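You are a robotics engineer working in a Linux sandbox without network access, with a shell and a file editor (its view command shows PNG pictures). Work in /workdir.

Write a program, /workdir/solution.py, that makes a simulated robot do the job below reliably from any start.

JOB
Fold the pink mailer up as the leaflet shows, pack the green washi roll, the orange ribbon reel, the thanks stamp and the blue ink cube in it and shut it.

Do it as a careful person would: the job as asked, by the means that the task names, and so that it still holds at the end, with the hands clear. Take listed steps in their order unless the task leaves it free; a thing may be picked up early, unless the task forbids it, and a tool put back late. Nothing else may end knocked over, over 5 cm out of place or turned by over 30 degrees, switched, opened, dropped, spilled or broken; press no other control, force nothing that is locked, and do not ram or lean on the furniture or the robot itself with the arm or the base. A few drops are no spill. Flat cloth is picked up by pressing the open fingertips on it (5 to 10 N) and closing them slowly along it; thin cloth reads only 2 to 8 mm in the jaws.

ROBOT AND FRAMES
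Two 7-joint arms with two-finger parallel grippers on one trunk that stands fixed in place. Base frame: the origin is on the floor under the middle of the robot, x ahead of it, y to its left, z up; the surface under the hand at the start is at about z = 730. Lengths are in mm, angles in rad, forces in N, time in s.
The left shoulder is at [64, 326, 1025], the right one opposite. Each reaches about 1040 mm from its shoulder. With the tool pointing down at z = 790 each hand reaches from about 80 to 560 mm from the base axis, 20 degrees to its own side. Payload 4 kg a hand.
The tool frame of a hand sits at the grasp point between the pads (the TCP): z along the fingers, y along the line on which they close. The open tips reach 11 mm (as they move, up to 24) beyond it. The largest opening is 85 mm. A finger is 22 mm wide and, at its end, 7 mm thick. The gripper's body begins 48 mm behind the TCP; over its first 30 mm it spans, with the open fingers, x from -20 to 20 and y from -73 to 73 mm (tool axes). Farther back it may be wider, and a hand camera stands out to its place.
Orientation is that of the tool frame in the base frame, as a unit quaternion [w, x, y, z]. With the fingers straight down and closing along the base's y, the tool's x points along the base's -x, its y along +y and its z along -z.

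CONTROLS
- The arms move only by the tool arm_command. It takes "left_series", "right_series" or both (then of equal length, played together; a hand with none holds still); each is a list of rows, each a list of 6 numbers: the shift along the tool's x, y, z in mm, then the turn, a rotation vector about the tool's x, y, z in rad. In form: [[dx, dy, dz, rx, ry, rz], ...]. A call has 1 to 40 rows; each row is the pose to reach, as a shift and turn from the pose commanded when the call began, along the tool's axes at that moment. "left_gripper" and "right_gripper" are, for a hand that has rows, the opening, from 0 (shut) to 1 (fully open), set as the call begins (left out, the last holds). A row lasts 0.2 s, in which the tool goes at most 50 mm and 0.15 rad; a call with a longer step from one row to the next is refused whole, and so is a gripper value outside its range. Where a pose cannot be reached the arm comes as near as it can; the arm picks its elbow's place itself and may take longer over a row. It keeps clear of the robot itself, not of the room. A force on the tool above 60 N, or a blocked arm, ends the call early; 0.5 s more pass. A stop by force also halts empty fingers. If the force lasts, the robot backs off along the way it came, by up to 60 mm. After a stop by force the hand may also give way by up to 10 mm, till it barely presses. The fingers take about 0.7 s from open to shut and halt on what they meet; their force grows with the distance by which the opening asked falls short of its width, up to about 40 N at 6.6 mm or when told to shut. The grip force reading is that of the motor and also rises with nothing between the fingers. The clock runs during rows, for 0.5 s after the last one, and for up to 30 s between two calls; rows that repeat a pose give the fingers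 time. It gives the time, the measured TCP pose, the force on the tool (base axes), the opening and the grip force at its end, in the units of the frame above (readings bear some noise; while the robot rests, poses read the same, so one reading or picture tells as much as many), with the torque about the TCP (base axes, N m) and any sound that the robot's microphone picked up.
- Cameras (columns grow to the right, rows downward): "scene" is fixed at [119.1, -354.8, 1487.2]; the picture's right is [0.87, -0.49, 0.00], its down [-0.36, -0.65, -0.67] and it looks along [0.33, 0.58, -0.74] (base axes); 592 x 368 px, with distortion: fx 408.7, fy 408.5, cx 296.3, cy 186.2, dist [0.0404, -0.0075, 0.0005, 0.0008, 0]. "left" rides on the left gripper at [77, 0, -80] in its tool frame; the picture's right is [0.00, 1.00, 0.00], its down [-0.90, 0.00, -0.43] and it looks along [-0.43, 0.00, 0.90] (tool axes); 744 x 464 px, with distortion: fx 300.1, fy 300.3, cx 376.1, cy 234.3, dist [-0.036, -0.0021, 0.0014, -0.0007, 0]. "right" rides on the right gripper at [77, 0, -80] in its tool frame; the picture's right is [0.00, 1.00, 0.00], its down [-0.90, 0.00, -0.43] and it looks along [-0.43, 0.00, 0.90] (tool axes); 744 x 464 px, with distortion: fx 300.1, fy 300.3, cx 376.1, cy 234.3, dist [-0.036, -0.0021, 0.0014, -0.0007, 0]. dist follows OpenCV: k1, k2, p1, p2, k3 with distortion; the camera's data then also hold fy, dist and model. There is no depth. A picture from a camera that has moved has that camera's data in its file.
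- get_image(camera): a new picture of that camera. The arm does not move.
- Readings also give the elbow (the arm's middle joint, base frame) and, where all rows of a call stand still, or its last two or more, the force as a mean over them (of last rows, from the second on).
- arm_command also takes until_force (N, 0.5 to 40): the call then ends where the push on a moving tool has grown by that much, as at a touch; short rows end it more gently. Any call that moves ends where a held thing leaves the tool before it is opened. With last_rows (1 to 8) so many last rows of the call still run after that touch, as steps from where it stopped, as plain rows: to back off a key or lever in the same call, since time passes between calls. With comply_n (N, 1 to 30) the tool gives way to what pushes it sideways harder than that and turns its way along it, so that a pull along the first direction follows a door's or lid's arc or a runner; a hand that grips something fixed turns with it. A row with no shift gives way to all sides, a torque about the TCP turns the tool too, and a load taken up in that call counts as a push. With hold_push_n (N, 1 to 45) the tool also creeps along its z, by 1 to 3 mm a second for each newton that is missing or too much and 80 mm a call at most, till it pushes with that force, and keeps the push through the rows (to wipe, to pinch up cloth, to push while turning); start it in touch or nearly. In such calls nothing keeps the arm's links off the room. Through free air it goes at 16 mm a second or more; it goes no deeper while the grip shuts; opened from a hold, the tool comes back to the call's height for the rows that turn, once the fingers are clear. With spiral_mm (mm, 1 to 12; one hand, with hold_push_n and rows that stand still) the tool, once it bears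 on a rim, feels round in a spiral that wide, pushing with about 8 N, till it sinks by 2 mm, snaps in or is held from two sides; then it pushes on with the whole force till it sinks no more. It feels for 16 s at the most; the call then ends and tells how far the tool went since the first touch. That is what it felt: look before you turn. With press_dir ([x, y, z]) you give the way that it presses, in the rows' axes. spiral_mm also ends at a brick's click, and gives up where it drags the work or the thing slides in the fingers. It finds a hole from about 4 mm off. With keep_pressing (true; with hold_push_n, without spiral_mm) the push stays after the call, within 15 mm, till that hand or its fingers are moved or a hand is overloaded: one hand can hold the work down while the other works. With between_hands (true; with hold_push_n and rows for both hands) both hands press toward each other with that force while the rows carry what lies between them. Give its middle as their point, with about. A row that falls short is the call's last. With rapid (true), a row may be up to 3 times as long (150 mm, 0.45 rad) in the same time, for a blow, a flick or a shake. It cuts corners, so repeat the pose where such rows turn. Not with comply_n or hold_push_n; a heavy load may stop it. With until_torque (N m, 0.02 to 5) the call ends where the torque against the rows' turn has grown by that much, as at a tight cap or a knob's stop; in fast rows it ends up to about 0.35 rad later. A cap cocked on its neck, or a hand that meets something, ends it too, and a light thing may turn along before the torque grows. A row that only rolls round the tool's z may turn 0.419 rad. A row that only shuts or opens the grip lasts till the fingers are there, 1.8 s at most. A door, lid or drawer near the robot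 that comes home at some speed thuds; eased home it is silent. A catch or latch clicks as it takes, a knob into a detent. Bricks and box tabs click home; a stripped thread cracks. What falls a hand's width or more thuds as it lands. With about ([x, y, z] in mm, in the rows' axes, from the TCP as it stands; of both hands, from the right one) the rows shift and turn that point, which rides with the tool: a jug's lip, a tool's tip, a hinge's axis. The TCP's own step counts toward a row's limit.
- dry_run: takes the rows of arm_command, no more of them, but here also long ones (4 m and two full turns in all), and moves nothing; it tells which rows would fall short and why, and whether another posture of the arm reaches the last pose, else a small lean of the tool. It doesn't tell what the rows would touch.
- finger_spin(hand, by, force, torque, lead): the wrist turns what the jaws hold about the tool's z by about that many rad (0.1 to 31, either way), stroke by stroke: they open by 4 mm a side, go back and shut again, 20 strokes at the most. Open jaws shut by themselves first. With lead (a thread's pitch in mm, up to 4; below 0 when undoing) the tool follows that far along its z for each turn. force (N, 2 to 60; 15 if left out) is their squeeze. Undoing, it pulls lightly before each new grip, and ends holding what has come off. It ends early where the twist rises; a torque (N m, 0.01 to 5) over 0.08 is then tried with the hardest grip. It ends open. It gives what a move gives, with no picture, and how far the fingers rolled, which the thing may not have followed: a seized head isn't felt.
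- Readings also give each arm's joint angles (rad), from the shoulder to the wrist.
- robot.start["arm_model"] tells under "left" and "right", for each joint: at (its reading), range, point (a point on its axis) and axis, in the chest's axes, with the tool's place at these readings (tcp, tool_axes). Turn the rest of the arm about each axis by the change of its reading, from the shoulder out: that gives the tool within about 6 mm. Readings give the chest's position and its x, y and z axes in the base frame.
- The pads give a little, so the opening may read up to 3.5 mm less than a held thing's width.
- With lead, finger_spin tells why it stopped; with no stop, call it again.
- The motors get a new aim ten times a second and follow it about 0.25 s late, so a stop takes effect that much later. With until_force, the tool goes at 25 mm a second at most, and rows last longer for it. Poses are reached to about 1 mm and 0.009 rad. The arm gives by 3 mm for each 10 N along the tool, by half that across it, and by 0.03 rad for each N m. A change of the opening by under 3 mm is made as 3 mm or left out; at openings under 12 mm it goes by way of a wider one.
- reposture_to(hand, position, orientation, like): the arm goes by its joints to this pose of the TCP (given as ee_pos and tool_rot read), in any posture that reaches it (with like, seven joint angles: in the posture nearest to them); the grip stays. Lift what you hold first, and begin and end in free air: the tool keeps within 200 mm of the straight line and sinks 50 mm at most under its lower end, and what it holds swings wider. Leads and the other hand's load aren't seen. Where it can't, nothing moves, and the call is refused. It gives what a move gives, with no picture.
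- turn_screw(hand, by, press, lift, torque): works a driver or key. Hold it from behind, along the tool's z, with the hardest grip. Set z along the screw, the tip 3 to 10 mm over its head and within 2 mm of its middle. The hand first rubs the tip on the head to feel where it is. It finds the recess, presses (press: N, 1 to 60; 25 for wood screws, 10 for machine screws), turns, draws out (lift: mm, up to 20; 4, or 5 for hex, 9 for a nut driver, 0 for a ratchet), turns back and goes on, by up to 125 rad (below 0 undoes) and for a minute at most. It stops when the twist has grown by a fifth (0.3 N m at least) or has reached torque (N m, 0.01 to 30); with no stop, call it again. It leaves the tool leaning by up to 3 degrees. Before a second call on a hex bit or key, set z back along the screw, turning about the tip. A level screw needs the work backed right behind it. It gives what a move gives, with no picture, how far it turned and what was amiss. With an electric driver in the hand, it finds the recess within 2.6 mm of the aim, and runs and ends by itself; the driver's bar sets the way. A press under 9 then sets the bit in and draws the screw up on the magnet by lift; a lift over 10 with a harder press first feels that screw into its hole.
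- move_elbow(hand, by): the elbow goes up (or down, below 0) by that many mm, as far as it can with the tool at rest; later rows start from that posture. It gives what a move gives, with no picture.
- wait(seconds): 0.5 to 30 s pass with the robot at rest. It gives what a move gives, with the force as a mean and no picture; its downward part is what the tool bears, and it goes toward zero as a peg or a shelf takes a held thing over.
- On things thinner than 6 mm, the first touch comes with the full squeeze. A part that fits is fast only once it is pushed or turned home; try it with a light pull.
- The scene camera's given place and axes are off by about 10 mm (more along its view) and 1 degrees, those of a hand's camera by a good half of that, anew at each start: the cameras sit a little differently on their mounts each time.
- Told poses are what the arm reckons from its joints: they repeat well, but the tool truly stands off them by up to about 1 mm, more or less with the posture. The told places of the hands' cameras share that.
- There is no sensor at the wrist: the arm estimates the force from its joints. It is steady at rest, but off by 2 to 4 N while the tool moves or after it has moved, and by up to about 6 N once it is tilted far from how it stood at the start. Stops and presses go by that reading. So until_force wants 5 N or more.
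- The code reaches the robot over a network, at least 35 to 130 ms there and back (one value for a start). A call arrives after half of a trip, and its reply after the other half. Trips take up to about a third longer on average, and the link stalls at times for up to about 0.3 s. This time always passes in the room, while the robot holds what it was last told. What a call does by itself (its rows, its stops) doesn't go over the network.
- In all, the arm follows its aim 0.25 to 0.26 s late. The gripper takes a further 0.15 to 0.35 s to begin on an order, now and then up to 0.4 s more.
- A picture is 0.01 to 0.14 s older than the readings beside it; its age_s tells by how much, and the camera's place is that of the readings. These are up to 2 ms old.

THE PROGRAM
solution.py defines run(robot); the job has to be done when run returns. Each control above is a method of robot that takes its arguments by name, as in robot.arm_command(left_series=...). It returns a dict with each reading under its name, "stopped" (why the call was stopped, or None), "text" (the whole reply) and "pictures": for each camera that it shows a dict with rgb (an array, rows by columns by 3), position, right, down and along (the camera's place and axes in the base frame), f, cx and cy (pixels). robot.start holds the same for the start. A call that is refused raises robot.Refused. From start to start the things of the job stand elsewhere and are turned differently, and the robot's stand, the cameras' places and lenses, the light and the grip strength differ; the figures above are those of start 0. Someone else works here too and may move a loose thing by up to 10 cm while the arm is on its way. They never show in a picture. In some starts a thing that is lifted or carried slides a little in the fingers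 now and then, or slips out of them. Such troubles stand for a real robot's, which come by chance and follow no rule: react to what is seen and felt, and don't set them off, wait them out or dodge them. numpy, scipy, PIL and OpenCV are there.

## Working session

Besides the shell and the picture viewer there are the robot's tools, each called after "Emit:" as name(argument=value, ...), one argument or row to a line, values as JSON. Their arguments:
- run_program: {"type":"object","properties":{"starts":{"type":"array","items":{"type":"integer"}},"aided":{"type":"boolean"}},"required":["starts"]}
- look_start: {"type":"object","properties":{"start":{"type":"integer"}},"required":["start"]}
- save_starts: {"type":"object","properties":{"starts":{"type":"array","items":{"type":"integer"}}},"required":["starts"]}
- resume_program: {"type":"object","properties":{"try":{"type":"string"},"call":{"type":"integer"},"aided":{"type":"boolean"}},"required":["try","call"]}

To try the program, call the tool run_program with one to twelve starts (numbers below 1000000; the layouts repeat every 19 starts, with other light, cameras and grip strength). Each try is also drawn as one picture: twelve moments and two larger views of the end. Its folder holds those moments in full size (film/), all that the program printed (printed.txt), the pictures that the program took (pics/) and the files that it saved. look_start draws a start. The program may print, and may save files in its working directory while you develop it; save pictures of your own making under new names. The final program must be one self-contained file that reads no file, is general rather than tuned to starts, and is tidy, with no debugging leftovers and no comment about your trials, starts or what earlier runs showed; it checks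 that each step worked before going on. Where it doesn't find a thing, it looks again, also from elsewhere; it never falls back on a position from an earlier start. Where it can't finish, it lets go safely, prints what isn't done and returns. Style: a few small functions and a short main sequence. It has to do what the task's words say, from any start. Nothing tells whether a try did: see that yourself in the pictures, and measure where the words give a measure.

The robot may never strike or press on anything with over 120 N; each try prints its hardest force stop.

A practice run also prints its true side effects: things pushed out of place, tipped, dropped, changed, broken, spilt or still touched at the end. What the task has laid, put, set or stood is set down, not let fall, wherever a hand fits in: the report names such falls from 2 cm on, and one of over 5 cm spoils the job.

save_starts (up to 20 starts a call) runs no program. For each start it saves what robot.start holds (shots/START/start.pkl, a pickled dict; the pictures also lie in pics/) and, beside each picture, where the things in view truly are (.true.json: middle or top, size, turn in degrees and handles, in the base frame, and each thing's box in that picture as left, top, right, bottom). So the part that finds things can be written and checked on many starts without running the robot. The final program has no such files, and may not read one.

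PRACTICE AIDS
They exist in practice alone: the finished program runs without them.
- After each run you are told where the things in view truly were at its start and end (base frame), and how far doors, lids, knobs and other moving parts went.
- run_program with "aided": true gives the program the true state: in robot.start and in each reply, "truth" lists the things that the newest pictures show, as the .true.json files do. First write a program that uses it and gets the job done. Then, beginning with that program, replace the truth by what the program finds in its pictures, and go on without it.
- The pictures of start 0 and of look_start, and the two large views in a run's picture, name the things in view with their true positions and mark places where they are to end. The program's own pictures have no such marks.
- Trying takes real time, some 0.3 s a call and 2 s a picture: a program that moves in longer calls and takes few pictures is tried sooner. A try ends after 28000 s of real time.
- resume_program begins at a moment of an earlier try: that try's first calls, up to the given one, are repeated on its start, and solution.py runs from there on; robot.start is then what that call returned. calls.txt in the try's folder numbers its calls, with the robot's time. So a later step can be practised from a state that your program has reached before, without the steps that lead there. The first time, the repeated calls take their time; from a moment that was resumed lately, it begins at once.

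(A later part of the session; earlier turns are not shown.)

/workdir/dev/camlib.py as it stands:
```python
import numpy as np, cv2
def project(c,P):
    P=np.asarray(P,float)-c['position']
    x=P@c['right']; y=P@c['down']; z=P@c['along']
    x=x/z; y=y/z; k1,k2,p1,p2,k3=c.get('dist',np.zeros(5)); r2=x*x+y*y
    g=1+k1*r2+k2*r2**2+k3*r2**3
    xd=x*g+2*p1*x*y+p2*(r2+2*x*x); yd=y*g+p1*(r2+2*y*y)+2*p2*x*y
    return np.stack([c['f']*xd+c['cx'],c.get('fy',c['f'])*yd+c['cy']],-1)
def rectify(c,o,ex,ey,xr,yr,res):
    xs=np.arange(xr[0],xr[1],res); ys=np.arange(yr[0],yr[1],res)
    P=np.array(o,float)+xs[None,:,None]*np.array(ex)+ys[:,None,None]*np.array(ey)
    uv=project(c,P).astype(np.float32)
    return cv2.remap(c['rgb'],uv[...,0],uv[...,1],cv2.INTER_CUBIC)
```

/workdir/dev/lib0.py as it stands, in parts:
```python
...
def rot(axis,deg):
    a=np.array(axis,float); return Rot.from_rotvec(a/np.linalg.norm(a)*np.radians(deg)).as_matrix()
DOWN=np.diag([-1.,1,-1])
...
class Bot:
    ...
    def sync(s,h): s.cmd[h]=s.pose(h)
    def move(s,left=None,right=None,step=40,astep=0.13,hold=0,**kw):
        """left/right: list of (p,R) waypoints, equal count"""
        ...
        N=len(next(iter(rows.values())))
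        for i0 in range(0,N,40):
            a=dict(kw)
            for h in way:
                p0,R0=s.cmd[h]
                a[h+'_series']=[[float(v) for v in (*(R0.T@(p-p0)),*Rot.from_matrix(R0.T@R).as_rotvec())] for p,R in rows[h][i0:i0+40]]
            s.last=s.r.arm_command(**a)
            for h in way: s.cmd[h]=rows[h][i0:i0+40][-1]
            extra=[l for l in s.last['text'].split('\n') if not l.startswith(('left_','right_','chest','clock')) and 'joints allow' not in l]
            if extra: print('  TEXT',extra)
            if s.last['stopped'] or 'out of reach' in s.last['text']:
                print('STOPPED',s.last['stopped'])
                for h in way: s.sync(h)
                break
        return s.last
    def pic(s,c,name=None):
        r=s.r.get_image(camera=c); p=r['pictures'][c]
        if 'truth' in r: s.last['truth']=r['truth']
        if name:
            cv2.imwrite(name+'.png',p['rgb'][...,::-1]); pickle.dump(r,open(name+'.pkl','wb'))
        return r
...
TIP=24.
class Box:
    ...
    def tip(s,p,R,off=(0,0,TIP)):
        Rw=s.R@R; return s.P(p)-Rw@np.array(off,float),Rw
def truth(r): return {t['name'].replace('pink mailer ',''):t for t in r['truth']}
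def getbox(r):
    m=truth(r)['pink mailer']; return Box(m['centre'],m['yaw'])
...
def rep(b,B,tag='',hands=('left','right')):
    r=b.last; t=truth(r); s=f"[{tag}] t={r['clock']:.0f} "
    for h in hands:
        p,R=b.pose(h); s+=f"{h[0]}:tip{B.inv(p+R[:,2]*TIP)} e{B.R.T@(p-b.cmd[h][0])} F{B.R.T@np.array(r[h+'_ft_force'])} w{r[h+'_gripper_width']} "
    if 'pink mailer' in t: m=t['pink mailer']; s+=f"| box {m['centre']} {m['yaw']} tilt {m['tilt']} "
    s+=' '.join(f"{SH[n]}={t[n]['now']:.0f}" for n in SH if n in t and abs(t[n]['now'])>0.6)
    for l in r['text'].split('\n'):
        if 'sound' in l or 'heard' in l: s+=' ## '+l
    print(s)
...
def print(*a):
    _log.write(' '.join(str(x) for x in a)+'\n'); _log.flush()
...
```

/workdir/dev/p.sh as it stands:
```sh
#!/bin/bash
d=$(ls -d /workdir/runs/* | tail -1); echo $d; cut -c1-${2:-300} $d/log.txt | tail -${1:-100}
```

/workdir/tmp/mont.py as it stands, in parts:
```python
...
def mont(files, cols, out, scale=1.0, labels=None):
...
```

```bash
cd /workdir; dev/p.sh | head -30; cat > tmp/g.py <<'E'
import sys,pickle,glob; sys.path[:0]=['dev','tmp']
from camlib import *; from mont import mont
d=sorted(glob.glob('runs/*'))[-1]
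ims=[]
for n in ['g0','g1','g2','g3','g4']:
    c=pickle.load(open(f'{d}/{n}.pkl','rb'))['pictures']['right']
    if n<'g3': im=rectify(c,[480,150,900],[1,0,0],[0,0,-1],(-100,100),(-140,40),0.5); res=.5; x0,z0=100,140
    else: im=rectify(c,[480,150,900],[1,0,0],[0,0,-1],(-150,150),(-380,40),1.); res=1; x0,z0=150,380
    im=im[...,::-1].copy(); im=(255*(im/255.)**0.6).astype(np.uint8)
    for x in range(-150,150,10 if res<1 else 50):
        for z in range(-350,50,10 if res<1 else 50): cv2.circle(im,(int((x+x0)/res),int((z+z0)/res)),1 if x and z else 2,(0,255,255),-1)
    ims.append(im)
mont(ims,3,'tmp/a.png',1.2)
E
python3 tmp/g.py
```

```text
/workdir/runs/008_start5
[near] t=20 l:tip[-139.8   20.5   10.2] e[0.2 0.4 0.2] F[ 0.3  0.  -0.8] w0.0 r:tip[ 20.8 -20.5  14.5] e[ 0.8 -0.5 -0.5] F[ 0.8 -2.9  0. ] w0.0 | box [460.0, 176.0, 731.0] -98.0 tilt 0 
[rtouch] t=23 l:tip[-140.4   19.4    0.8] e[-0.5 -0.7  0.5] F[-0.4  0.   1.9] w0.0 r:tip[ 21.9 -19.2   3.8] e[ 1.7  0.6 15.6] F[ -5.  -11.4  25. ] w0.0 | box [461.0, 177.0, 731.0] -98.0 tilt 0 
[u-133] t=24 l:tip[-133.2   20.     1. ] e[-0.3 -0.1  0.7] F[-0.5  0.   0.4] w0.0 | box [461.0, 177.0, 731.0] -98.0 tilt 0 
[u-130] t=24 l:tip[-131.7   20.1    0.4] e[-1.7  0.1  0.1] F[-3.   1.8  0.7] w0.0 | box [461.0, 177.0, 731.0] -98.0 tilt 0 
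[u-127] t=25 l:tip[-131.    20.7    0.4] e[-3.8  0.6  0.1] F[-5.7  0.5  1. ] w0.0 | box [462.0, 177.0, 731.0] -98.0 tilt 0 
[z3] t=26 l:tip[-130.5   20.6    2.3] e[-3.4  0.5 -0.7] F[-5.7  1.6 -1. ] w0.0 | box [462.0, 177.0, 731.0] -98.0 tilt 0 F=2
[z6] t=27 l:tip[-130.    20.8    5.3] e[-3.1  0.7 -0.7] F[-5.   0.9 -1.6] w0.0 | box [462.0, 177.0, 731.0] -98.0 tilt 0 F=4
[z10] t=28 l:tip[-126.    19.1   10. ] e[ 0.1 -0.9  0. ] F[-0.9  0.2 -0.3] w0.0 | box [462.0, 177.0, 731.0] -98.0 tilt 0 
[z15] t=28 l:tip[-125.3   19.9   15.6] e[-0.2 -0.1  0.6] F[-0.5 -0.3  0.1] w0.0 | box [462.0, 177.0, 731.0] -98.0 tilt 0 
[z20] t=29 l:tip[-124.3   19.6   20.4] e[-0.6 -0.4  0.4] F[-0.2 -0.4 -0.7] w0.0 | box [462.0, 177.0, 731.0] -98.0 tilt 0 
[z25] t=30 l:tip[-121.9   19.4   25.4] e[-0.  -0.6  0.4] F[ 0.  -0.3  0.1] w0.0 | box [462.0, 177.0, 731.0] -98.0 tilt 0 
[z25] t=30 l:tip[-121.9   19.4   25.4] e[-0.  -0.6  0.4] F[ 0.  -0.3  0.1] w0.0 r:tip[ 22.8 -18.2   4.1] e[ 2.6  1.5 15.8] F[-3.6 -9.5 23.5] w0.0 | box [462.0, 177.0, 731.0] -98.0 tilt 0 
[u-110] t=32 l:tip[-110.5   19.6   25.2] e[-0.5 -0.4  0.2] F[ 0.2  0.3 -1.2] w0.0 | box [462.0, 177.0, 731.0] -98.0 tilt 0 
[u-100] t=34 l:tip[-100.    19.9   24.9] e[-0.  -0.1 -0.1] F[ 0.5  0.7 -0.2] w0.0 | box [462.0, 177.0, 731.0] -98.0 tilt 0 
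[u-90] t=36 l:tip[-89.9  20.1  25.2] e[0.  0.1 0.2] F[-0.6  0.2  0.1] w0.0 | box [462.0, 177.0, 731.0] -98.0 tilt 0 
[u-80] t=38 l:tip[-80.   19.4  25.5] e[-0.1 -0.7  0.5] F[-0.9 -1.3 -0.1] w0.0 | box [462.0, 177.0, 731.0] -98.0 tilt 0 
[u-70] t=39 l:tip[-69.9  19.6  25.4] e[-0.  -0.5  0.4] F[-0.5 -0.1 -0.8] w0.0 | box [463.0, 178.0, 731.0] -98.0 tilt 0 
[z25] t=39 l:tip[-69.9  19.6  25.4] e[-0.  -0.5  0.4] F[-0.5 -0.1 -0.8] w0.0 r:tip[ 23.  -17.9   4.1] e[ 2.8  1.8 15.8] F[-3.1 -8.9 23.7] w0.0 | box [463.0, 178.0, 731.0] -98.0 tilt 0 
[u-80] t=41 l:tip[-79.6  19.7  25.4] e[ 0.3 -0.3  0.4] F[-0.5 -1.   0.2] w0.0 | box [463.0, 178.0, 731.0] -98.0 tilt 0 
[u-90] t=43 l:tip[-90.   19.7  25.5] e[-0.1 -0.3  0.5] F[-0.6  0.2  0. ] w0.0 | box [463.0, 178.0, 731.0] -98.0 tilt 0 
[u-100] t=45 l:tip[-100.1   19.6   25.2] e[-0.2 -0.4  0.2] F[ 1.6 -1.   0.1] w0.0 | box [463.0, 178.0, 731.0] -98.0 tilt 0 
[u-110] t=47 l:tip[-109.8   19.5   25. ] e[ 0.1 -0.5  0. ] F[1.4 0.4 1. ] w0.0 | box [463.0, 178.0, 731.0] -98.0 tilt 0 
[u-120] t=48 l:tip[-119.8   19.5   25.7] e[ 0.1 -0.5  0.7] F[ 0.2  0.1 -0.3] w0.0 | box [463.0, 178.0, 731.0] -98.0 tilt 0 
[u-130] t=50 l:tip[-129.6   19.5   24.8] e[ 0.3 -0.5 -0.2] F[ 0.8 -0.6 -0.1] w0.0 | box [463.0, 178.0, 731.0] -98.0 tilt 0 
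[u-140] t=52 l:tip[-140.2   20.    25.4] e[-0.2 -0.   0.4] F[-0.1 -0.7  0. ] w0.0 | box [463.0, 178.0, 731.0] -98.0 tilt 0 
[z25] t=52 l:tip[-140.2   20.    25.4] e[-0.2 -0.   0.4] F[-0.1 -0.7  0. ] w0.0 r:tip[ 23.2 -17.6   4. ] e[ 2.9  2.  15.7] F[-2.9 -8.4 23.3] w0.0 | box [463.0, 178.0, 731.0] -98.0 tilt 0 
```

View /workdir/tmp/a.png

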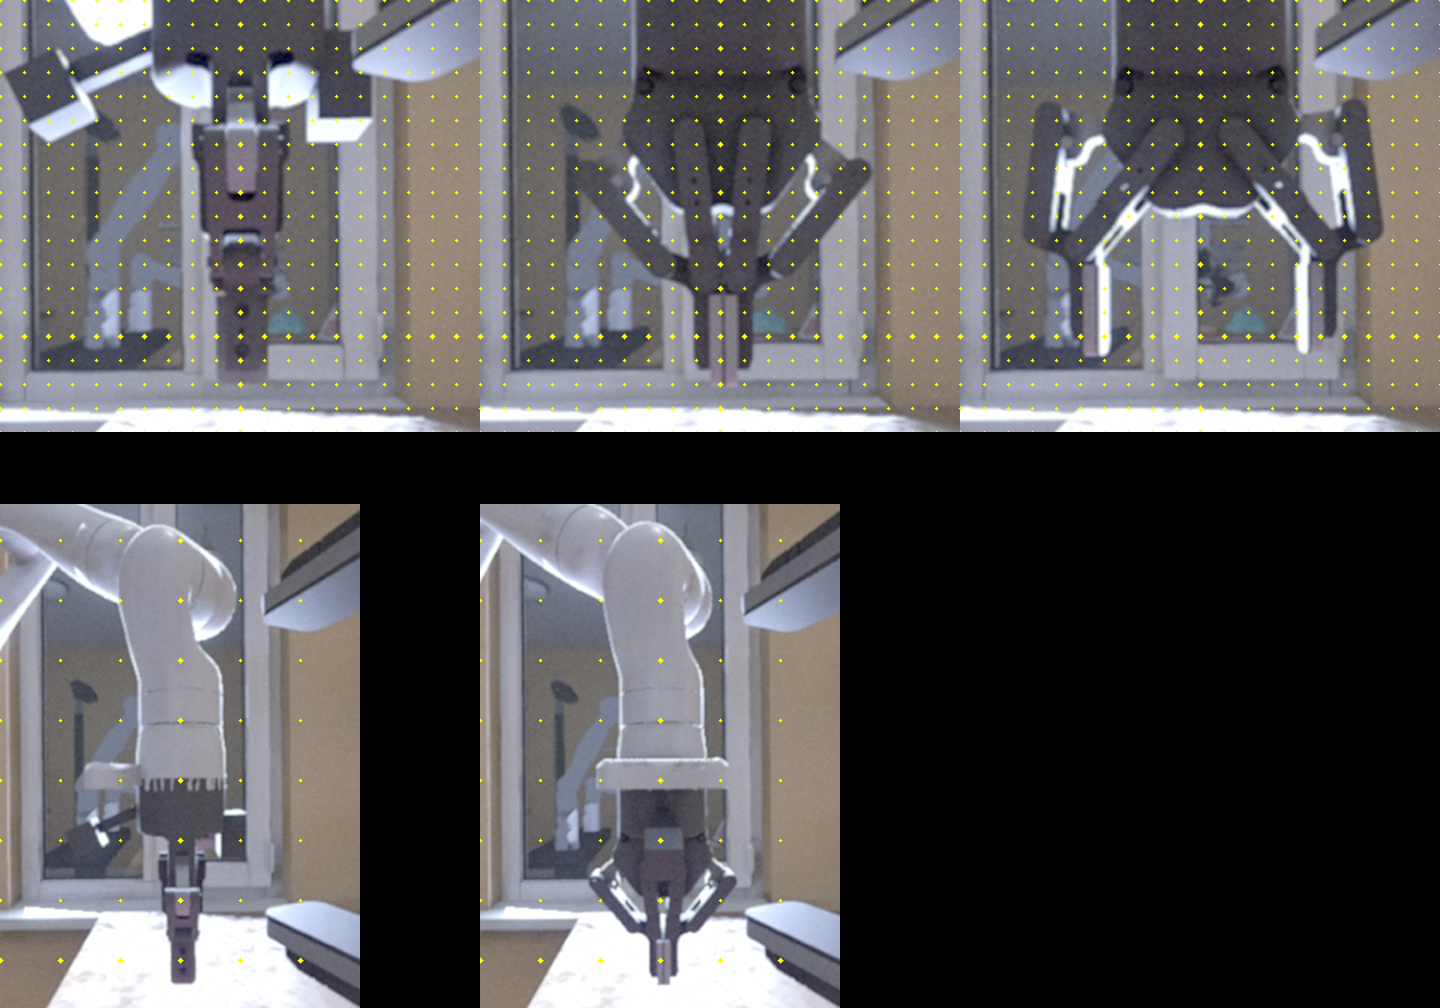

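```bash
cd /workdir; cat > dev/e1.py <<'E'
def run(robot):
    b=Bot(robot); B=getbox(robot.start)
    RH=rot(X,35)@DOWN; L=DOWN
    b.move(right=[B.tip([30,-20,100],RH)],left=[B.tip([-145,20,100],L)],left_gripper=0,right_gripper=0)
    b.move(right=[B.tip([30,-20,15],RH)],left=[B.tip([-143,20,10],L)]); rep(b,B,'near')
    b.move(right=[B.tip([30,-20,-18],RH)],left=[B.tip([-143,20,0.],L)],step=4,hold=1); rep(b,B,'rtouch')
    b.pic('left','l0')
    def arc(th,pre,al=0):
        t=np.radians(th); r=62-pre
        return B.tip([-64-r*np.cos(t),20,r*np.sin(t)],rot(Y,-al)@L,(-11,0,TIP))
    b.move(left=[arc(0,10)],step=4); rep(b,B,'pre')
    for th in (5,10,20,30,45,60,75,90):
        b.move(left=[arc(th,10)],step=4); rep(b,B,f'th{th}',['left'])
    b.pic('scene','s2'); b.pic('left','l2')
    for th in (80,70,60,45,30,20):
        b.move(left=[arc(th,10)],step=4); rep(b,B,f'th{th}',['left'])
    robot.wait(seconds=10); b.pic('left','l3'); rep(b,B,f'z')
E
cat dev/lib0.py dev/e1.py > solution.py
```

```text
(no output)
```

Emit:
run_program(
  starts=[5],
  aided=true,
)

```text
start 5: the program ran to its end; ended at 38 s after 23 calls; force stops 1, the hardest at 60 N; side effects: swap box is still touched; picture: runs/009_start5/film.png
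truly, at the start (base frame, mm): pink mailer middle [460.0, 176.0, 731.0], turned -98.0 degrees; green washi roll middle [417.0, -289.0, 743.0], turned -179.0 degrees; pink mailer inside top [464.0, 175.0, 733.0], turned -98.0 degrees; orange ribbon reel middle [500.0, -187.0, 743.0], turned -19.0 degrees; thanks stamp middle [503.0, -287.0, 743.0], turned 7.0 degrees; blue ink cube middle [414.0, -189.0, 743.0], turned -5.0 degrees; pink mailer right back ear middle [538.0, 41.0, 731.0], turned to 0.0 degrees (shut 90.0, open 0.0); pink mailer back wall middle [555.0, 163.0, 731.0], turned to -0.0 degrees (shut 90.0, open 0.0); pink mailer right outer wall middle [443.0, 47.0, 731.0], turned to 0.0 degrees (shut 90.0, open 0.0); pink mailer right lid wing middle [635.0, 41.0, 731.0], turned to 0.0 degrees (shut 90.0, open 0.0); pink mailer lid middle [648.0, 151.0, 731.0], turned to -0.0 degrees (shut 90.0, open 0.0); pink mailer right wall top middle [439.0, 12.0, 731.0], turned to 0.0 degrees (shut 90.0, open 0.0); teal t-shirt middle [688.0, -349.0, 763.0], its own corners (two of the hem, then the upper outer ends) [[609.0, -297.0, 732.0], [784.0, -276.0, 735.0], [755.0, -345.0, 731.0], [667.0, -353.0, 731.0]], the middle of its top edge [752.0, -366.0, 732.0], 18% lying open; bamboo tray middle [458.0, -238.0, 737.0], turned 1.0 degrees; pink mailer right inner wall middle [434.0, -22.0, 731.0], turned to 0.0 degrees (shut 90.0, open 0.0); pink mailer right front ear middle [351.0, 66.0, 731.0], turned to -0.0 degrees (shut 90.0, open 0.0)
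truly, at the end (base frame, mm): pink mailer middle [469.0, 179.0, 731.0], turned -98.0 degrees; green washi roll middle [417.0, -289.0, 743.0], turned -179.0 degrees; pink mailer inside top [473.0, 178.0, 733.0], turned -98.0 degrees; blue ink cube middle [414.0, -189.0, 743.0], turned -5.0 degrees; pink mailer front wall middle [375.0, 192.0, 732.0], turned to 1.2 degrees (shut 90.0, open 0.0); pink mailer back wall middle [564.0, 165.0, 731.0], turned to 0.0 degrees (shut 90.0, open 0.0); pink mailer right outer wall middle [451.0, 50.0, 731.0], turned to 0.0 degrees (shut 90.0, open 0.0); pink mailer right back ear middle [545.0, 43.0, 732.0], turned to 0.1 degrees (shut 90.0, open 0.0); pink mailer left front ear middle [393.0, 315.0, 732.0], turned to 0.0 degrees (shut 90.0, open 0.0); pink mailer right wall top middle [446.0, 16.0, 732.0], turned to -0.0 degrees (shut 90.0, open 0.0); pink mailer right front ear middle [358.0, 70.0, 732.0], turned to 0.0 degrees (shut 90.0, open 0.0); pink mailer right inner wall middle [441.0, -18.0, 732.0], turned to 0.0 degrees (shut 90.0, open 0.0); pink mailer left outer wall middle [488.0, 308.0, 732.0], turned to 0.0 degrees (shut 90.0, open 0.0); pink mailer lid middle [657.0, 152.0, 731.0], turned to -0.0 degrees (shut 90.0, open 0.0); pink mailer left back ear middle [580.0, 288.0, 732.0], turned to 0.0 degrees (shut 90.0, open 0.0); pink mailer right lid wing middle [642.0, 42.0, 732.0], turned to 0.0 degrees (shut 90.0, open 0.0)
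truly, parts that move: pink mailer right back ear turns from 90 (shut) to 0 (open) degrees: 0 at the start, 0 to 0.1 on the way, 0.1 at the end; pink mailer back wall turns from 90 (shut) to 0 (open) degrees: -0 at the start, -0 to -0 on the way, 0 at the end; pink mailer right outer wall turns from 90 (shut) to 0 (open) degrees: 0 at the start, 0 to 0.1 on the way, 0 at the end; pink mailer right lid wing turns from 90 (shut) to 0 (open) degrees: 0 at the start, 0 to 0 on the way, 0 at the end; pink mailer lid turns from 90 (shut) to 0 (open) degrees: -0 at the start, -0 to -0 on the way, -0 at the end; pink mailer right wall top turns from 90 (shut) to 0 (open) degrees: 0 at the start, 0 to 0 on the way, -0 at the end; pink mailer right inner wall turns from 90 (shut) to 0 (open) degrees: 0 at the start, 0 to 0 on the way, 0 at the end; pink mailer right front ear turns from 90 (shut) to 0 (open) degrees: -0 at the start, -0 to -0 on the way, 0 at the end
```

```bash
cd /workdir; dev/p.sh | head -30
```

```text
/workdir/runs/009_start5
[near] t=5 l:tip[-143.6   19.9   10.1] e[-0.6 -0.1  0.1] F[1.1 1.  0. ] w0.0 r:tip[ 31.2 -20.4  14.6] e[ 1.2 -0.4 -0.4] F[ 0.5 -2.1 -0.4] w0.0 | box [460.0, 176.0, 731.0] -98.0 tilt 0 
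[rtouch] t=7 l:tip[-143.6   20.1    0.5] e[-0.7  0.1  0.5] F[ 0.7 -0.3 -0.6] w0.0 r:tip[ 31.5 -18.4   3.7] e[ 1.4  1.3 21.4] F[ -5.6 -13.3  33.8] w0.0 | box [461.0, 177.0, 731.0] -97.0 tilt 0 
  TEXT ['stops so far: 1, the hardest at 60 N', 'stopped in row 4 (right hand): the force on the tool passed its limit at 60 N (the readings are from after the stop); the commanded pose is now the measured one']
STOPPED stopped in row 4 (right hand): the force on the tool passed its limit at 60 N (the readings are from after the stop); the commanded pose is now the measured one
[pre] t=9 l:tip[-134.9   20.9    0. ] e[0. 0. 0.] F[-1.7 -0.7  2.4] w0.0 r:tip[ 32.8 -15.9   6.2] e[ 2.5  3.7 23.8] F[ 0.5 -0.3  1.4] w3.7 | box [464.0, 179.0, 731.0] -98.0 tilt 0 
  TEXT ['stops so far: 1, the hardest at 60 N']
[th5] t=10 l:tip[-128.8   21.     3.6] e[-1.9  1.  -0.9] F[-3.5  0.5  0.3] w0.0 | box [469.0, 179.0, 731.0] -98.0 tilt 0 F=1
  TEXT ['stops so far: 1, the hardest at 60 N']
[th10] t=11 l:tip[-125.9   20.2    8.6] e[ 0.3  0.3 -0.4] F[-1.5  1.2 -0.5] w0.0 | box [469.0, 179.0, 731.0] -98.0 tilt 0 F=1
  TEXT ['stops so far: 1, the hardest at 60 N']
[th20] t=12 l:tip[-123.4   20.4   18. ] e[0.4 0.4 0.2] F[0.7 0.7 0.8] w0.0 | box [469.0, 179.0, 731.0] -98.0 tilt 0 F=1
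  TEXT ['stops so far: 1, the hardest at 60 N']
[th30] t=13 l:tip[-120.2   20.5   26.3] e[-0.2  0.5  0.3] F[-0.1 -1.1 -0.8] w0.0 | box [469.0, 179.0, 731.0] -98.0 tilt 0 F=1
  TEXT ['stops so far: 1, the hardest at 60 N']
[th45] t=15 l:tip[-112.7   19.9   36.6] e[-0.9 -0.1 -0.2] F[-0.3 -0.2  0.1] w0.0 | box [469.0, 179.0, 731.0] -98.0 tilt 0 F=1
  TEXT ['stops so far: 1, the hardest at 60 N']
[th60] t=16 l:tip[-100.8   20.4   45. ] e[ 0.2  0.4 -0. ] F[-1.1  0.9  0. ] w0.0 | box [469.0, 179.0, 731.0] -98.0 tilt 0 F=1
  TEXT ['stops so far: 1, the hardest at 60 N']
[th75] t=18 l:tip[-88.3  20.3  50.2] e[ 0.2  0.3 -0. ] F[-0.6  0.4  0.5] w0.0 | box [469.0, 179.0, 731.0] -98.0 tilt 0 F=1
  TEXT ['stops so far: 1, the hardest at 60 N']
[th90] t=19 l:tip[-75.7  20.4  52.3] e[-0.7  0.4  0.3] F[-1.6  0.6  0. ] w0.0 | box [469.0, 179.0, 731.0] -98.0 tilt 0 F=1
  TEXT ['stops so far: 1, the hardest at 60 N']
[th80] t=20 l:tip[-84.8  20.3  51.5] e[-0.8  0.3  0.3] F[ 0.5 -0.  -0.6] w0.0 | box [469.0, 179.0, 731.0] -98.0 tilt 0 F=1
  TEXT ['stops so far: 1, the hardest at 60 N']
[th70] t=22 l:tip[-93.2  20.1  49. ] e[-0.4  0.1  0.1] F[-0.6  0.9 -0.3] w0.0 | box [469.0, 179.0, 731.0] -98.0 tilt 0 F=1
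  TEXT ['stops so far: 1, the hardest at 60 N']
[th60] t=23 l:tip[-101.9   20.6   45.1] e[-0.9  0.6  0.1] F[-0.6  0.6  1. ] w0.0 | box [469.0, 179.0, 731.0] -98.0 tilt 0 F=1
  TEXT ['stops so far: 1, the hardest at 60 N']
[th45] t=24 l:tip[-112.5   20.1   36.8] e[-0.7  0.1  0. ] F[-0.2  1.3  1.3] w0.0 | box [469.0, 179.0, 731.0] -98.0 tilt 0 F=1
```

```bash
cd /workdir; python3 - <<'E'
s=open('dev/lib0.py').read()
s=s.replace("'chest','clock'))","'chest','clock','stops so far'))")
s=s.replace("                for h in way: s.sync(h)\n","                for h in (s.cmd if 'measured one' in s.last['text'] else way): s.sync(h)\n")
s+='''
def press(b,h,n=25):
    p,R=b.cmd[h]
    b.move(**{h:[(p,R)]},hold=5,hold_push_n=n,keep_pressing=True,press_dir=[float(v) for v in R.T@-Z])
'''
open('dev/lib0.py','w').write(s)
E
cat > dev/e1.py <<'E'
import time
def run(robot):
    b=Bot(robot); B=getbox(robot.start); t0=time.time()
    RH=rot(X,30)@rot(Z,-90)@DOWN; L=DOWN
    RH=rot(X,30)@rot(Z,90)@DOWN
    b.move(right=[B.tip([30,-20,100],RH)],left=[B.tip([-145,20,100],L)],left_gripper=0,right_gripper=0)
    b.move(right=[B.tip([30,-20,9],RH)],left=[B.tip([-141,20,10],L)]); rep(b,B,'near'); print(time.time()-t0)
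    press(b,'right',28); rep(b,B,'rtouch'); print(time.time()-t0)
    b.pic('left','l0'); print(time.time()-t0)
    def arc(th,pre,al=0):
        t=np.radians(th); r=62-pre
        return B.tip([-64-r*np.cos(t),20,r*np.sin(t)],rot(Y,-al)@L,(-11,0,TIP))
    b.move(left=[B.tip([-141,20,0],L)],hold=1); rep(b,B,'down')
    b.move(left=[arc(0,10)],step=6); rep(b,B,'pre')
    b.move(left=[arc(t,10) for t in (6,14,24,36,48,60)]); rep(b,B,'60'); print(time.time()-t0)
    for th in (75,90):
        b.move(left=[arc(th,10)]); rep(b,B,f'th{th}',['left'])
    b.pic('scene','s2'); b.pic('left','l2')
    for th in (80,70,60,45,30,20):
        b.move(left=[arc(th,10)]); rep(b,B,f'th{th}',['left'])
    print(time.time()-t0)
    robot.wait(seconds=5); b.pic('left','l3'); rep(b,B,f'z'); print(time.time()-t0)
E
cat dev/lib0.py dev/e1.py > solution.py
```

```text
(no output)
```

Emit:
run_program(
  starts=[5],
  aided=true,
)

```text
start 5: the program ran to its end; ended at 24 s after 19 calls; force stops 0; side effects: swap box is still touched; picture: runs/010_start5/film.png
truly, at the start (base frame, mm): pink mailer middle [460.0, 176.0, 731.0], turned -98.0 degrees; green washi roll middle [417.0, -289.0, 743.0], turned -179.0 degrees; pink mailer inside top [464.0, 175.0, 733.0], turned -98.0 degrees; orange ribbon reel middle [500.0, -187.0, 743.0], turned -19.0 degrees; thanks stamp middle [503.0, -287.0, 743.0], turned 7.0 degrees; blue ink cube middle [414.0, -189.0, 743.0], turned -5.0 degrees; pink mailer right back ear middle [538.0, 41.0, 731.0], turned to 0.0 degrees (shut 90.0, open 0.0); pink mailer back wall middle [555.0, 163.0, 731.0], turned to -0.0 degrees (shut 90.0, open 0.0); pink mailer right outer wall middle [443.0, 47.0, 731.0], turned to 0.0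 degrees (shut 90.0, open 0.0); pink mailer right lid wing middle [635.0, 41.0, 731.0], turned to 0.0 degrees (shut 90.0, open 0.0); pink mailer lid middle [648.0, 151.0, 731.0], turned to -0.0 degrees (shut 90.0, open 0.0); pink mailer right wall top middle [439.0, 12.0, 731.0], turned to 0.0 degrees (shut 90.0, open 0.0); teal t-shirt middle [688.0, -349.0, 763.0], its own corners (two of the hem, then the upper outer ends) [[609.0, -297.0, 732.0], [784.0, -276.0, 735.0], [755.0, -345.0, 731.0], [667.0, -353.0, 731.0]], the middle of its top edge [752.0, -366.0, 732.0], 18% lying open; bamboo tray middle [458.0, -238.0, 737.0], turned 1.0 degrees; pink mailer right inner wall middle [434.0, -22.0, 731.0], turned to 0.0 degrees (shut 90.0, open 0.0); pink mailer right front ear middle [351.0, 66.0, 731.0], turned to -0.0 degrees (shut 90.0, open 0.0)
truly, at the end (base frame, mm): pink mailer middle [465.0, 178.0, 731.0], turned -99.0 degrees; green washi roll middle [417.0, -289.0, 743.0], turned -179.0 degrees; pink mailer inside top [469.0, 177.0, 733.0], turned -99.0 degrees; orange ribbon reel middle [500.0, -187.0, 743.0], turned -19.0 degrees; thanks stamp middle [503.0, -287.0, 743.0], turned 7.0 degrees; blue ink cube middle [414.0, -189.0, 743.0], turned -5.0 degrees; pink mailer front wall middle [371.0, 192.0, 732.0], turned to 0.0 degrees (shut 90.0, open 0.0); pink mailer back wall middle [560.0, 164.0, 732.0], turned to 0.0 degrees (shut 90.0, open 0.0); pink mailer right outer wall middle [446.0, 50.0, 731.0], turned to 0.0 degrees (shut 90.0, open 0.0); pink mailer right back ear middle [540.0, 42.0, 732.0], turned to 0.0 degrees (shut 90.0, open 0.0); pink mailer left front ear middle [391.0, 314.0, 732.0], turned to 0.0 degrees (shut 90.0, open 0.0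); pink mailer right wall top middle [440.0, 15.0, 732.0], turned to -0.0 degrees (shut 90.0, open 0.0); pink mailer right front ear middle [353.0, 70.0, 732.0], turned to 0.0 degrees (shut 90.0, open 0.0); pink mailer lid middle [653.0, 149.0, 732.0], turned to -0.0 degrees (shut 90.0, open 0.0); pink mailer left outer wall middle [485.0, 307.0, 732.0], turned to 0.3 degrees (shut 90.0, open 0.0); pink mailer left back ear middle [577.0, 286.0, 732.0], turned to 0.0 degrees (shut 90.0, open 0.0)
truly, parts that move: pink mailer right back ear turns from 90 (shut) to 0 (open) degrees: 0 at the start, 0 to 0 on the way, 0 at the end; pink mailer back wall turns from 90 (shut) to 0 (open) degrees: -0 at the start, -0 to -0 on the way, 0 at the end; pink mailer right outer wall turns from 90 (shut) to 0 (open) degrees: 0 at the start, 0 to 0.1 on the way, 0 at the end; pink mailer right lid wing turns from 90 (shut) to 0 (open) degrees: 0 at the start, 0 to 0 on the way, 0 at the end; pink mailer lid turns from 90 (shut) to 0 (open) degrees: -0 at the start, -0 to -0 on the way, -0 at the end; pink mailer right wall top turns from 90 (shut) to 0 (open) degrees: 0 at the start, 0 to 0 on the way, -0 at the end; pink mailer right inner wall turns from 90 (shut) to 0 (open) degrees: 0 at the start, 0 to 0 on the way, 0 at the end; pink mailer right front ear turns from 90 (shut) to 0 (open) degrees: -0 at the start, -0 to -0 on the way, 0 at the end
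```

```bash
cd /workdir; dev/p.sh | head -30
```

```text
/workdir/runs/010_start5
[near] t=4 l:tip[-141.1   19.7   10.1] e[-0.1 -0.3  0.1] F[ 0.2 -0.5  0.3] w0.0 r:tip[ 30.  -20.2   8.8] e[-0.  -0.1 -0.2] F[-0.6 -1.3 -0.2] w0.0 | box [460.0, 176.0, 731.0] -98.0 tilt 0 
5.632667064666748
[rtouch] t=6 l:tip[-141.3   19.6   10.5] e[-0.4 -0.5  0.5] F[ 0.2 -0.6  0.4] w0.0 r:tip[ 31.4 -19.6   7.5] e[ 1.2  0.2 -1.6] F[ -4.8 -11.4  28.4] w0.0 | box [461.0, 176.0, 731.0] -98.0 tilt 0 
9.5978684425354
11.27580451965332
[down] t=8 l:tip[-140.5   20.    -0.1] e[ 0.5 -0.1 -0.1] F[-0.2 -0.2  2.4] w0.0 r:tip[ 31.4 -19.5   7.5] e[ 1.2  0.3 -1.6] F[ -4.6 -11.   28.2] w0.0 | box [461.0, 176.0, 731.0] -98.0 tilt 0 
[pre] t=9 l:tip[-134.1   21.8    0. ] e[-6.7  1.7  0. ] F[-10.2  -0.    3.8] w0.0 r:tip[ 33.5 -18.3   7.8] e[ 3.2  1.5 -1.4] F[-0.8 -8.1 26.8] w0.0 | box [464.0, 177.0, 731.0] -98.0 tilt 0 
[60] t=11 l:tip[-99.9  19.5  45.3] e[ 1.  -0.5  0.3] F[-0.6 -0.9 -0.1] w0.0 r:tip[ 34.9 -17.8   7.8] e[ 4.6  1.9 -1.4] F[ 0.4 -7.6 27.4] w0.0 | box [465.0, 178.0, 731.0] -99.0 tilt 0 
22.196388006210327
[th75] t=12 l:tip[-87.7  19.1  50.4] e[ 0.7 -0.9  0.2] F[ 0.5  0.1 -0.3] w0.0 | box [465.0, 178.0, 731.0] -99.0 tilt 0 
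[th90] t=13 l:tip[-75.4  19.7  51.7] e[-0.4 -0.3 -0.3] F[-1.8 -0.7  0.3] w0.0 | box [465.0, 178.0, 731.0] -99.0 tilt 0 
[th80] t=14 l:tip[-83.3  19.1  50.9] e[ 0.7 -0.9 -0.3] F[0.3 0.3 0.2] w0.0 | box [465.0, 178.0, 731.0] -99.0 tilt 0 
[th70] t=15 l:tip[-92.7  19.9  48.7] e[ 0.  -0.1 -0.2] F[ 0.3 -0.8  0.4] w0.0 | box [465.0, 178.0, 731.0] -99.0 tilt 0 
[th60] t=16 l:tip[-100.1   20.1   45.1] e[0.8 0.1 0.1] F[0.2 0.5 0.4] w0.0 | box [465.0, 178.0, 731.0] -99.0 tilt 0 
[th45] t=16 l:tip[-111.3   19.7   36.9] e[ 0.4 -0.3  0.1] F[-0.3  1.2  1.4] w0.0 | box [465.0, 178.0, 731.0] -99.0 tilt 0 
[th30] t=17 l:tip[-119.8   19.3   25.5] e[ 0.2 -0.8 -0.5] F[0.8 0.1 1.3] w0.0 | box [465.0, 178.0, 731.0] -99.0 tilt 0 
[th20] t=18 l:tip[-123.8   19.5   17.6] e[ 0.1 -0.5 -0.2] F[-0.5 -0.3  0.2] w0.0 | box [465.0, 178.0, 731.0] -99.0 tilt 0 
38.332510471343994
[z] t=18 l:tip[-123.8   19.5   17.6] e[ 0.1 -0.5 -0.2] F[-0.5 -0.3  0.2] w0.0 r:tip[ 35.  -17.7   7.8] e[ 4.7  2.  -1.4] F[ 0.4 -7.5 27.3] w0.0 | box [465.0, 178.0, 731.0] -99.0 tilt 0 
49.232335805892944
```

```bash
cd /workdir; sed -i "s/\['now'\]:.0f}/['now']:.1f}/" dev/lib0.py
cat > dev/e1.py <<'E'
def run(robot):
    b=Bot(robot); B=getbox(robot.start)
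    RH=rot(X,30)@rot(Z,90)@DOWN; L=DOWN
    b.move(right=[B.tip([-88,0,100],RH)],left=[B.tip([-88,170,100],L)],left_gripper=0,right_gripper=0)
    b.move(right=[B.tip([-88,0,9],RH)],left=[B.tip([-88,167,10],L)]); rep(b,B,'near')
    press(b,'right',25); b.pic('left','l0')
    def arc(th,pre,al=0):
        t=np.radians(th); r=61-pre
        return B.tip([-88,95+r*np.cos(t),r*np.sin(t)],rot(X,-al)@L,(0,-6.5,TIP))
    b.move(left=[B.tip([-88,167,0],L)]); rep(b,B,'down')
    b.move(left=[arc(0,7)],step=6); rep(b,B,'pre')
    for th in (2,4,6,9,12,16,22,30,45,60,75,90):
        b.move(left=[arc(th,7)]); rep(b,B,f'th{th}',['left'])
        if th>5 and truth(b.last)['left front ear']['now']<th/3: break
    b.pic('left','l1')
    for th in (80,70,60,45,30,20):
        if truth(b.last)['left front ear']['now']<10: break
        b.move(left=[arc(th,7)]); rep(b,B,f'th{th}',['left'])
    p,R=b.cmd['right']; q,_=b.cmd['left']
    L=rot(Z,90)@DOWN
    b.move(right=[(p+30*Z,R),B.tip([30,-20,30],RH),B.tip([30,-20,9],RH)],left=[(q+100*Z,DOWN),B.tip([-140,20,100],L),B.tip([-138,20,10],L)])
    press(b,'right',28); b.pic('left','l2'); B=getbox(b.last)
    def arc(th,pre,al=0):
        t=np.radians(th); r=62-pre
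        return B.tip([-64-r*np.cos(t),20,r*np.sin(t)],rot(Y,-al)@L,(0,-6.5,TIP))
    b.move(left=[B.tip([-138,20,-0.5],L)]); rep(b,B,'down')
    b.move(left=[arc(-.5,14)],step=6); rep(b,B,'pre')
    for th in (2,4,6,9,12,16,22,30,45,60,75,90):
        b.move(left=[arc(th,14)]); rep(b,B,f'th{th}',['left'])
        if th>5 and truth(b.last)['front wall']['now']<th/4: break
E
cat dev/lib0.py dev/e1.py > solution.py
```

```text
(no output)
```

Emit:
run_program(
  starts=[5],
  aided=true,
)

```text
start 5: the program ran to its end; ended at 40 s after 40 calls; force stops 0; side effects: swap box is still touched; picture: runs/011_start5/film.png
truly, at the start (base frame, mm): pink mailer middle [460.0, 176.0, 731.0], turned -98.0 degrees; green washi roll middle [417.0, -289.0, 743.0], turned -179.0 degrees; pink mailer inside top [464.0, 175.0, 733.0], turned -98.0 degrees; orange ribbon reel middle [500.0, -187.0, 743.0], turned -19.0 degrees; thanks stamp middle [503.0, -287.0, 743.0], turned 7.0 degrees; blue ink cube middle [414.0, -189.0, 743.0], turned -5.0 degrees; pink mailer right back ear middle [538.0, 41.0, 731.0], turned to 0.0 degrees (shut 90.0, open 0.0); pink mailer back wall middle [555.0, 163.0, 731.0], turned to -0.0 degrees (shut 90.0, open 0.0); pink mailer right outer wall middle [443.0, 47.0, 731.0], turned to 0.0 degrees (shut 90.0, open 0.0); pink mailer right lid wing middle [635.0, 41.0, 731.0], turned to 0.0 degrees (shut 90.0, open 0.0); pink mailer lid middle [648.0, 151.0, 731.0], turned to -0.0 degrees (shut 90.0, open 0.0); pink mailer right wall top middle [439.0, 12.0, 731.0], turned to 0.0 degrees (shut 90.0, open 0.0); teal t-shirt middle [688.0, -349.0, 763.0], its own corners (two of the hem, then the upper outer ends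) [[609.0, -297.0, 732.0], [784.0, -276.0, 735.0], [755.0, -345.0, 731.0], [667.0, -353.0, 731.0]], the middle of its top edge [752.0, -366.0, 732.0], 18% lying open; bamboo tray middle [458.0, -238.0, 737.0], turned 1.0 degrees; pink mailer right inner wall middle [434.0, -22.0, 731.0], turned to 0.0 degrees (shut 90.0, open 0.0); pink mailer right front ear middle [351.0, 66.0, 731.0], turned to -0.0 degrees (shut 90.0, open 0.0)
truly, at the end (base frame, mm): pink mailer middle [468.0, 178.0, 731.0], turned -99.0 degrees; green washi roll middle [417.0, -289.0, 743.0], turned -179.0 degrees; pink mailer inside top [472.0, 178.0, 733.0], turned -99.0 degrees; blue ink cube middle [414.0, -189.0, 743.0], turned -5.0 degrees; pink mailer front wall middle [375.0, 193.0, 738.0], turned to 12.4 degrees (shut 90.0, open 0.0); pink mailer back wall middle [563.0, 164.0, 732.0], turned to 0.1 degrees (shut 90.0, open 0.0); pink mailer right outer wall middle [448.0, 50.0, 732.0], turned to 0.8 degrees (shut 90.0, open 0.0); pink mailer left front ear middle [397.0, 310.0, 753.0], turned to 32.3 degrees (shut 90.0, open 0.0); pink mailer right back ear middle [543.0, 42.0, 732.0], turned to 0.0 degrees (shut 90.0, open 0.0); pink mailer right wall top middle [443.0, 15.0, 732.0], turned to -0.0 degrees (shut 90.0, open 0.0); pink mailer right front ear middle [357.0, 70.0, 738.0], turned to 0.0 degrees (shut 90.0, open 0.0); pink mailer left outer wall middle [488.0, 307.0, 732.0], turned to 0.3 degrees (shut 90.0, open 0.0); pink mailer lid middle [655.0, 150.0, 732.0], turned to -0.1 degrees (shut 90.0, open 0.0); pink mailer right inner wall middle [438.0, -18.0, 733.0], turned to -0.0 degrees (shut 90.0, open 0.0); pink mailer left back ear middle [580.0, 286.0, 732.0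], turned to 0.2 degrees (shut 90.0, open 0.0); pink mailer right lid wing middle [640.0, 40.0, 732.0], turned to 0.0 degrees (shut 90.0, open 0.0)
truly, parts that move: pink mailer right back ear turns from 90 (shut) to 0 (open) degrees: 0 at the start, 0 to 0 on the way, 0 at the end; pink mailer back wall turns from 90 (shut) to 0 (open) degrees: -0 at the start, -0.1 to 0.1 on the way, 0.1 at the end; pink mailer right outer wall turns from 90 (shut) to 0 (open) degrees: 0 at the start, 0 to 0.8 on the way, 0.8 at the end; pink mailer right lid wing turns from 90 (shut) to 0 (open) degrees: 0 at the start, 0 to 0 on the way, 0 at the end; pink mailer lid turns from 90 (shut) to 0 (open) degrees: -0 at the start, -0.1 to -0 on the way, -0.1 at the end; pink mailer right wall top turns from 90 (shut) to 0 (open) degrees: 0 at the start, 0 to 0 on the way, -0 at the end; pink mailer right inner wall turns from 90 (shut) to 0 (open) degrees: 0 at the start, 0 to 0 on the way, -0 at the end; pink mailer right front ear turns from 90 (shut) to 0 (open) degrees: -0 at the start, -0 to -0 on the way, 0 at the end
```

```bash
cd /workdir; dev/p.sh | head -50
```

```text
/workdir/runs/011_start5
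[near] t=5 l:tip[-88.3 166.    9.8] e[-0.3 -1.  -0.2] F[-0.6 -0.9  1.4] w0.0 r:tip[-87.4  -0.2   9. ] e[ 0.5 -0.2  0. ] F[ 0.1 -1.7 -1.3] w0.0 | box [460.0, 176.0, 731.0] -98.0 tilt 0 
[down] t=8 l:tip[-88.3 166.7   0. ] e[-0.4 -0.3  0. ] F[ 1.8 -0.9  0.9] w0.0 r:tip[-86.9  -0.    7.4] e[ 0.9 -0.1 -1.7] F[ -1.4 -10.   24. ] w0.0 | box [460.0, 176.0, 731.0] -98.0 tilt 0 
[pre] t=9 l:tip[-88.1 158.9   1. ] e[-0.2  3.3  1. ] F[0.6 7.7 0.2] w0.0 r:tip[-86.9  -0.    7.4] e[ 0.9 -0.1 -1.7] F[ -1.5 -10.1  24.3] w0.0 | box [460.0, 176.0, 732.0] -98.0 tilt 0 
[th2] t=10 l:tip[-88.1 159.    2.5] e[-0.2  3.3  0.6] F[1.3 7.9 0.2] w0.0 | box [460.0, 176.0, 732.0] -98.0 tilt 0 LFe=2.0
[th4] t=11 l:tip[-88.1 159.3   4.8] e[-0.1  3.7  1. ] F[0.9 6.1 0.4] w0.0 | box [460.0, 176.0, 732.0] -98.0 tilt 0 LFe=4.1
[th6] t=11 l:tip[-88.3 159.1   6.7] e[-0.4  3.7  1.1] F[0.3 5.2 0.3] w0.0 | box [460.0, 176.0, 732.0] -98.0 tilt 0 LFe=5.9
[th9] t=12 l:tip[-88.2 158.3   9.1] e[-0.3  3.3  0.7] F[0.9 7.6 0.6] w0.0 | box [460.0, 176.0, 732.0] -98.0 tilt 0 LFe=8.5
[th12] t=13 l:tip[-88.2 157.9  11.5] e[-0.2  3.3  0.3] F[-0.5  6.1 -0.1] w0.0 | box [460.0, 176.0, 732.0] -98.0 tilt 0 LFe=11.0
[th16] t=14 l:tip[-88.2 156.9  15.9] e[-0.3  3.3  1. ] F[0.5 5.9 0.3] w0.0 | box [460.0, 176.0, 732.0] -98.0 tilt 0 LFe=15.2
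[th22] t=15 l:tip[-88.2 154.9  21.4] e[-0.2  3.2  1.2] F[-1.   7.2  1.3] w0.0 | box [460.0, 176.0, 732.0] -98.0 tilt 0 LFe=20.7
[th30] t=15 l:tip[-88.3 151.9  28.5] e[-0.4  3.4  1.5] F[-0.4  5.6  1.5] w0.0 | box [460.0, 176.0, 732.0] -98.0 tilt 0 LFe=28.2
[th45] t=16 l:tip[-88.1 143.   40.6] e[-0.1  3.   2.4] F[-0.4  8.3  5.7] w0.0 | box [460.0, 176.0, 732.0] -98.0 tilt 0 LFe=42.7
[th60] t=17 l:tip[-88.1 131.5  50.1] e[-0.1  2.8  3.3] F[-0.6  7.4  7.6] w0.0 | box [460.0, 176.0, 732.0] -98.0 tilt 0 LFe=56.9
[th75] t=18 l:tip[-88.  117.9  56.7] e[-0.1  2.3  4.5] F[-1.8  4.7 10.5] w0.0 | box [460.0, 176.0, 732.0] -98.0 tilt 0 LFe=71.6
[th90] t=19 l:tip[-87.9 101.9  59.9] e[-0.   0.3  5.9] F[-1.   2.3 11.9] w0.0 | box [460.0, 176.0, 732.0] -98.0 tilt 0 LFe=87.4
[th80] t=20 l:tip[-87.8 111.8  58.4] e[0.1 0.8 5.2] F[-1.3  3.4 11.3] w0.0 | box [460.0, 176.0, 732.0] -98.0 tilt 0 LFe=77.9
[th70] t=20 l:tip[-87.9 121.5  55.2] e[0.  1.5 4.5] F[-1.   3.8 10.7] w0.0 | box [460.0, 176.0, 732.0] -98.0 tilt 0 LFe=67.6
[th60] t=21 l:tip[-88.  131.   50.5] e[-0.2  2.3  3.7] F[-0.   4.3  7.8] w0.0 | box [460.0, 176.0, 732.0] -98.0 tilt 0 LFe=57.6
[th45] t=22 l:tip[-88.  142.5  41.1] e[-0.2  2.6  2.9] F[-0.8  5.4  6. ] w0.0 | box [460.0, 176.0, 732.0] -98.0 tilt 0 LFe=43.1
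[th30] t=23 l:tip[-88.1 151.1  29. ] e[-0.2  2.7  2. ] F[-1.7  6.2  4.9] w0.0 | box [460.0, 176.0, 732.0] -98.0 tilt 0 LFe=28.9
[th20] t=24 l:tip[-88.4 155.5  20.5] e[-0.5  3.2  2. ] F[-1.   5.4  3.1] w0.0 | box [460.0, 176.0, 732.0] -98.0 tilt 0 LFe=19.5
[down] t=30 l:tip[-138.9   19.6    0. ] e[-1.  -0.5  0.5] F[0.5 0.1 2.8] w0.0 r:tip[ 31.1 -21.3   7.5] e[ 1.7 -0.4 -1.6] F[ -3.9 -11.5  27.9] w0.0 | box [461.0, 177.0, 731.0] -98.0 tilt 0 LFe=31.9
[pre] t=32 l:tip[-127.3   22.5    0.2] e[-8.4  2.4  0.6] F[-10.1   0.9   5. ] w0.0 r:tip[ 34.3 -19.5   7.7] e[ 4.8  1.3 -1.5] F[ 0.2 -7.8 26.4] w0.0 | box [466.0, 178.0, 731.0] -98.0 tilt 0 LFe=32.0
[th2] t=33 l:tip[-127.2   22.7    0.2] e[-8.3  2.5 -1.5] F[-9.3  0.8  2.3] w0.0 | box [466.0, 178.0, 731.0] -98.0 tilt 0 LFe=32.0
[th4] t=33 l:tip[-127.    22.6    2.1] e[-8.2  2.4 -1.2] F[-9.7  4.7 -1.4] w0.0 | box [466.0, 178.0, 731.0] -98.0 tilt 0 F=1.7 LFe=32.0
[th6] t=34 l:tip[-126.8   22.8    3.4] e[-8.1  2.5 -1.6] F[-9.7  2.1 -1.3] w0.0 | box [466.0, 178.0, 731.0] -98.0 tilt 0 F=3.0 LFe=32.0
[th9] t=35 l:tip[-126.3   23.     5.7] e[-8.   2.8 -1.8] F[-11.1   2.5  -0.9] w0.0 | box [466.0, 178.0, 731.0] -98.0 tilt 0 F=5.4 LFe=32.0
[th12] t=36 l:tip[-126.    22.9    8.1] e[-8.1  2.6 -1.9] F[-9.6  3.5 -0.9] w0.0 | box [466.0, 178.0, 731.0] -98.0 tilt 0 F=7.4 LFe=32.1
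[th16] t=37 l:tip[-125.    23.    11.5] e[-7.9  2.8 -1.7] F[-11.2   2.9  -1.3] w0.0 | box [466.0, 178.0, 731.0] -98.0 tilt 0 F=10.5 LFe=32.1
[th22] t=38 l:tip[-124.    23.2   15.9] e[-8.5  2.9 -2.1] F[-10.5   3.8  -2.6] w0.0 | box [466.0, 178.0, 731.0] -98.0 tilt 0 F=14.6 LFe=32.1
[th30] t=38 l:tip[-121.7   23.1   22.2] e[-9.1  2.9 -1.8] F[-11.4   1.6  -0.3] w0.0 | box [467.0, 178.0, 731.0] -99.0 tilt 0 F=20.5 LFe=32.1
[th45] t=39 l:tip[-115.2   23.3   33.8] e[-10.2   3.   -0.1] F[-14.1   2.8   3.6] w0.0 | box [467.0, 178.0, 731.0] -99.0 tilt 0 F=32.6 LFe=32.1
[th60] t=40 l:tip[-95.   20.1  41.8] e[-0.5  0.1  0.2] F[ 0.9 -0.2  0.8] w0.0 | box [468.0, 178.0, 731.0] -99.0 tilt 0 F=12.4 LFe=32.3 Ro=0.8
```

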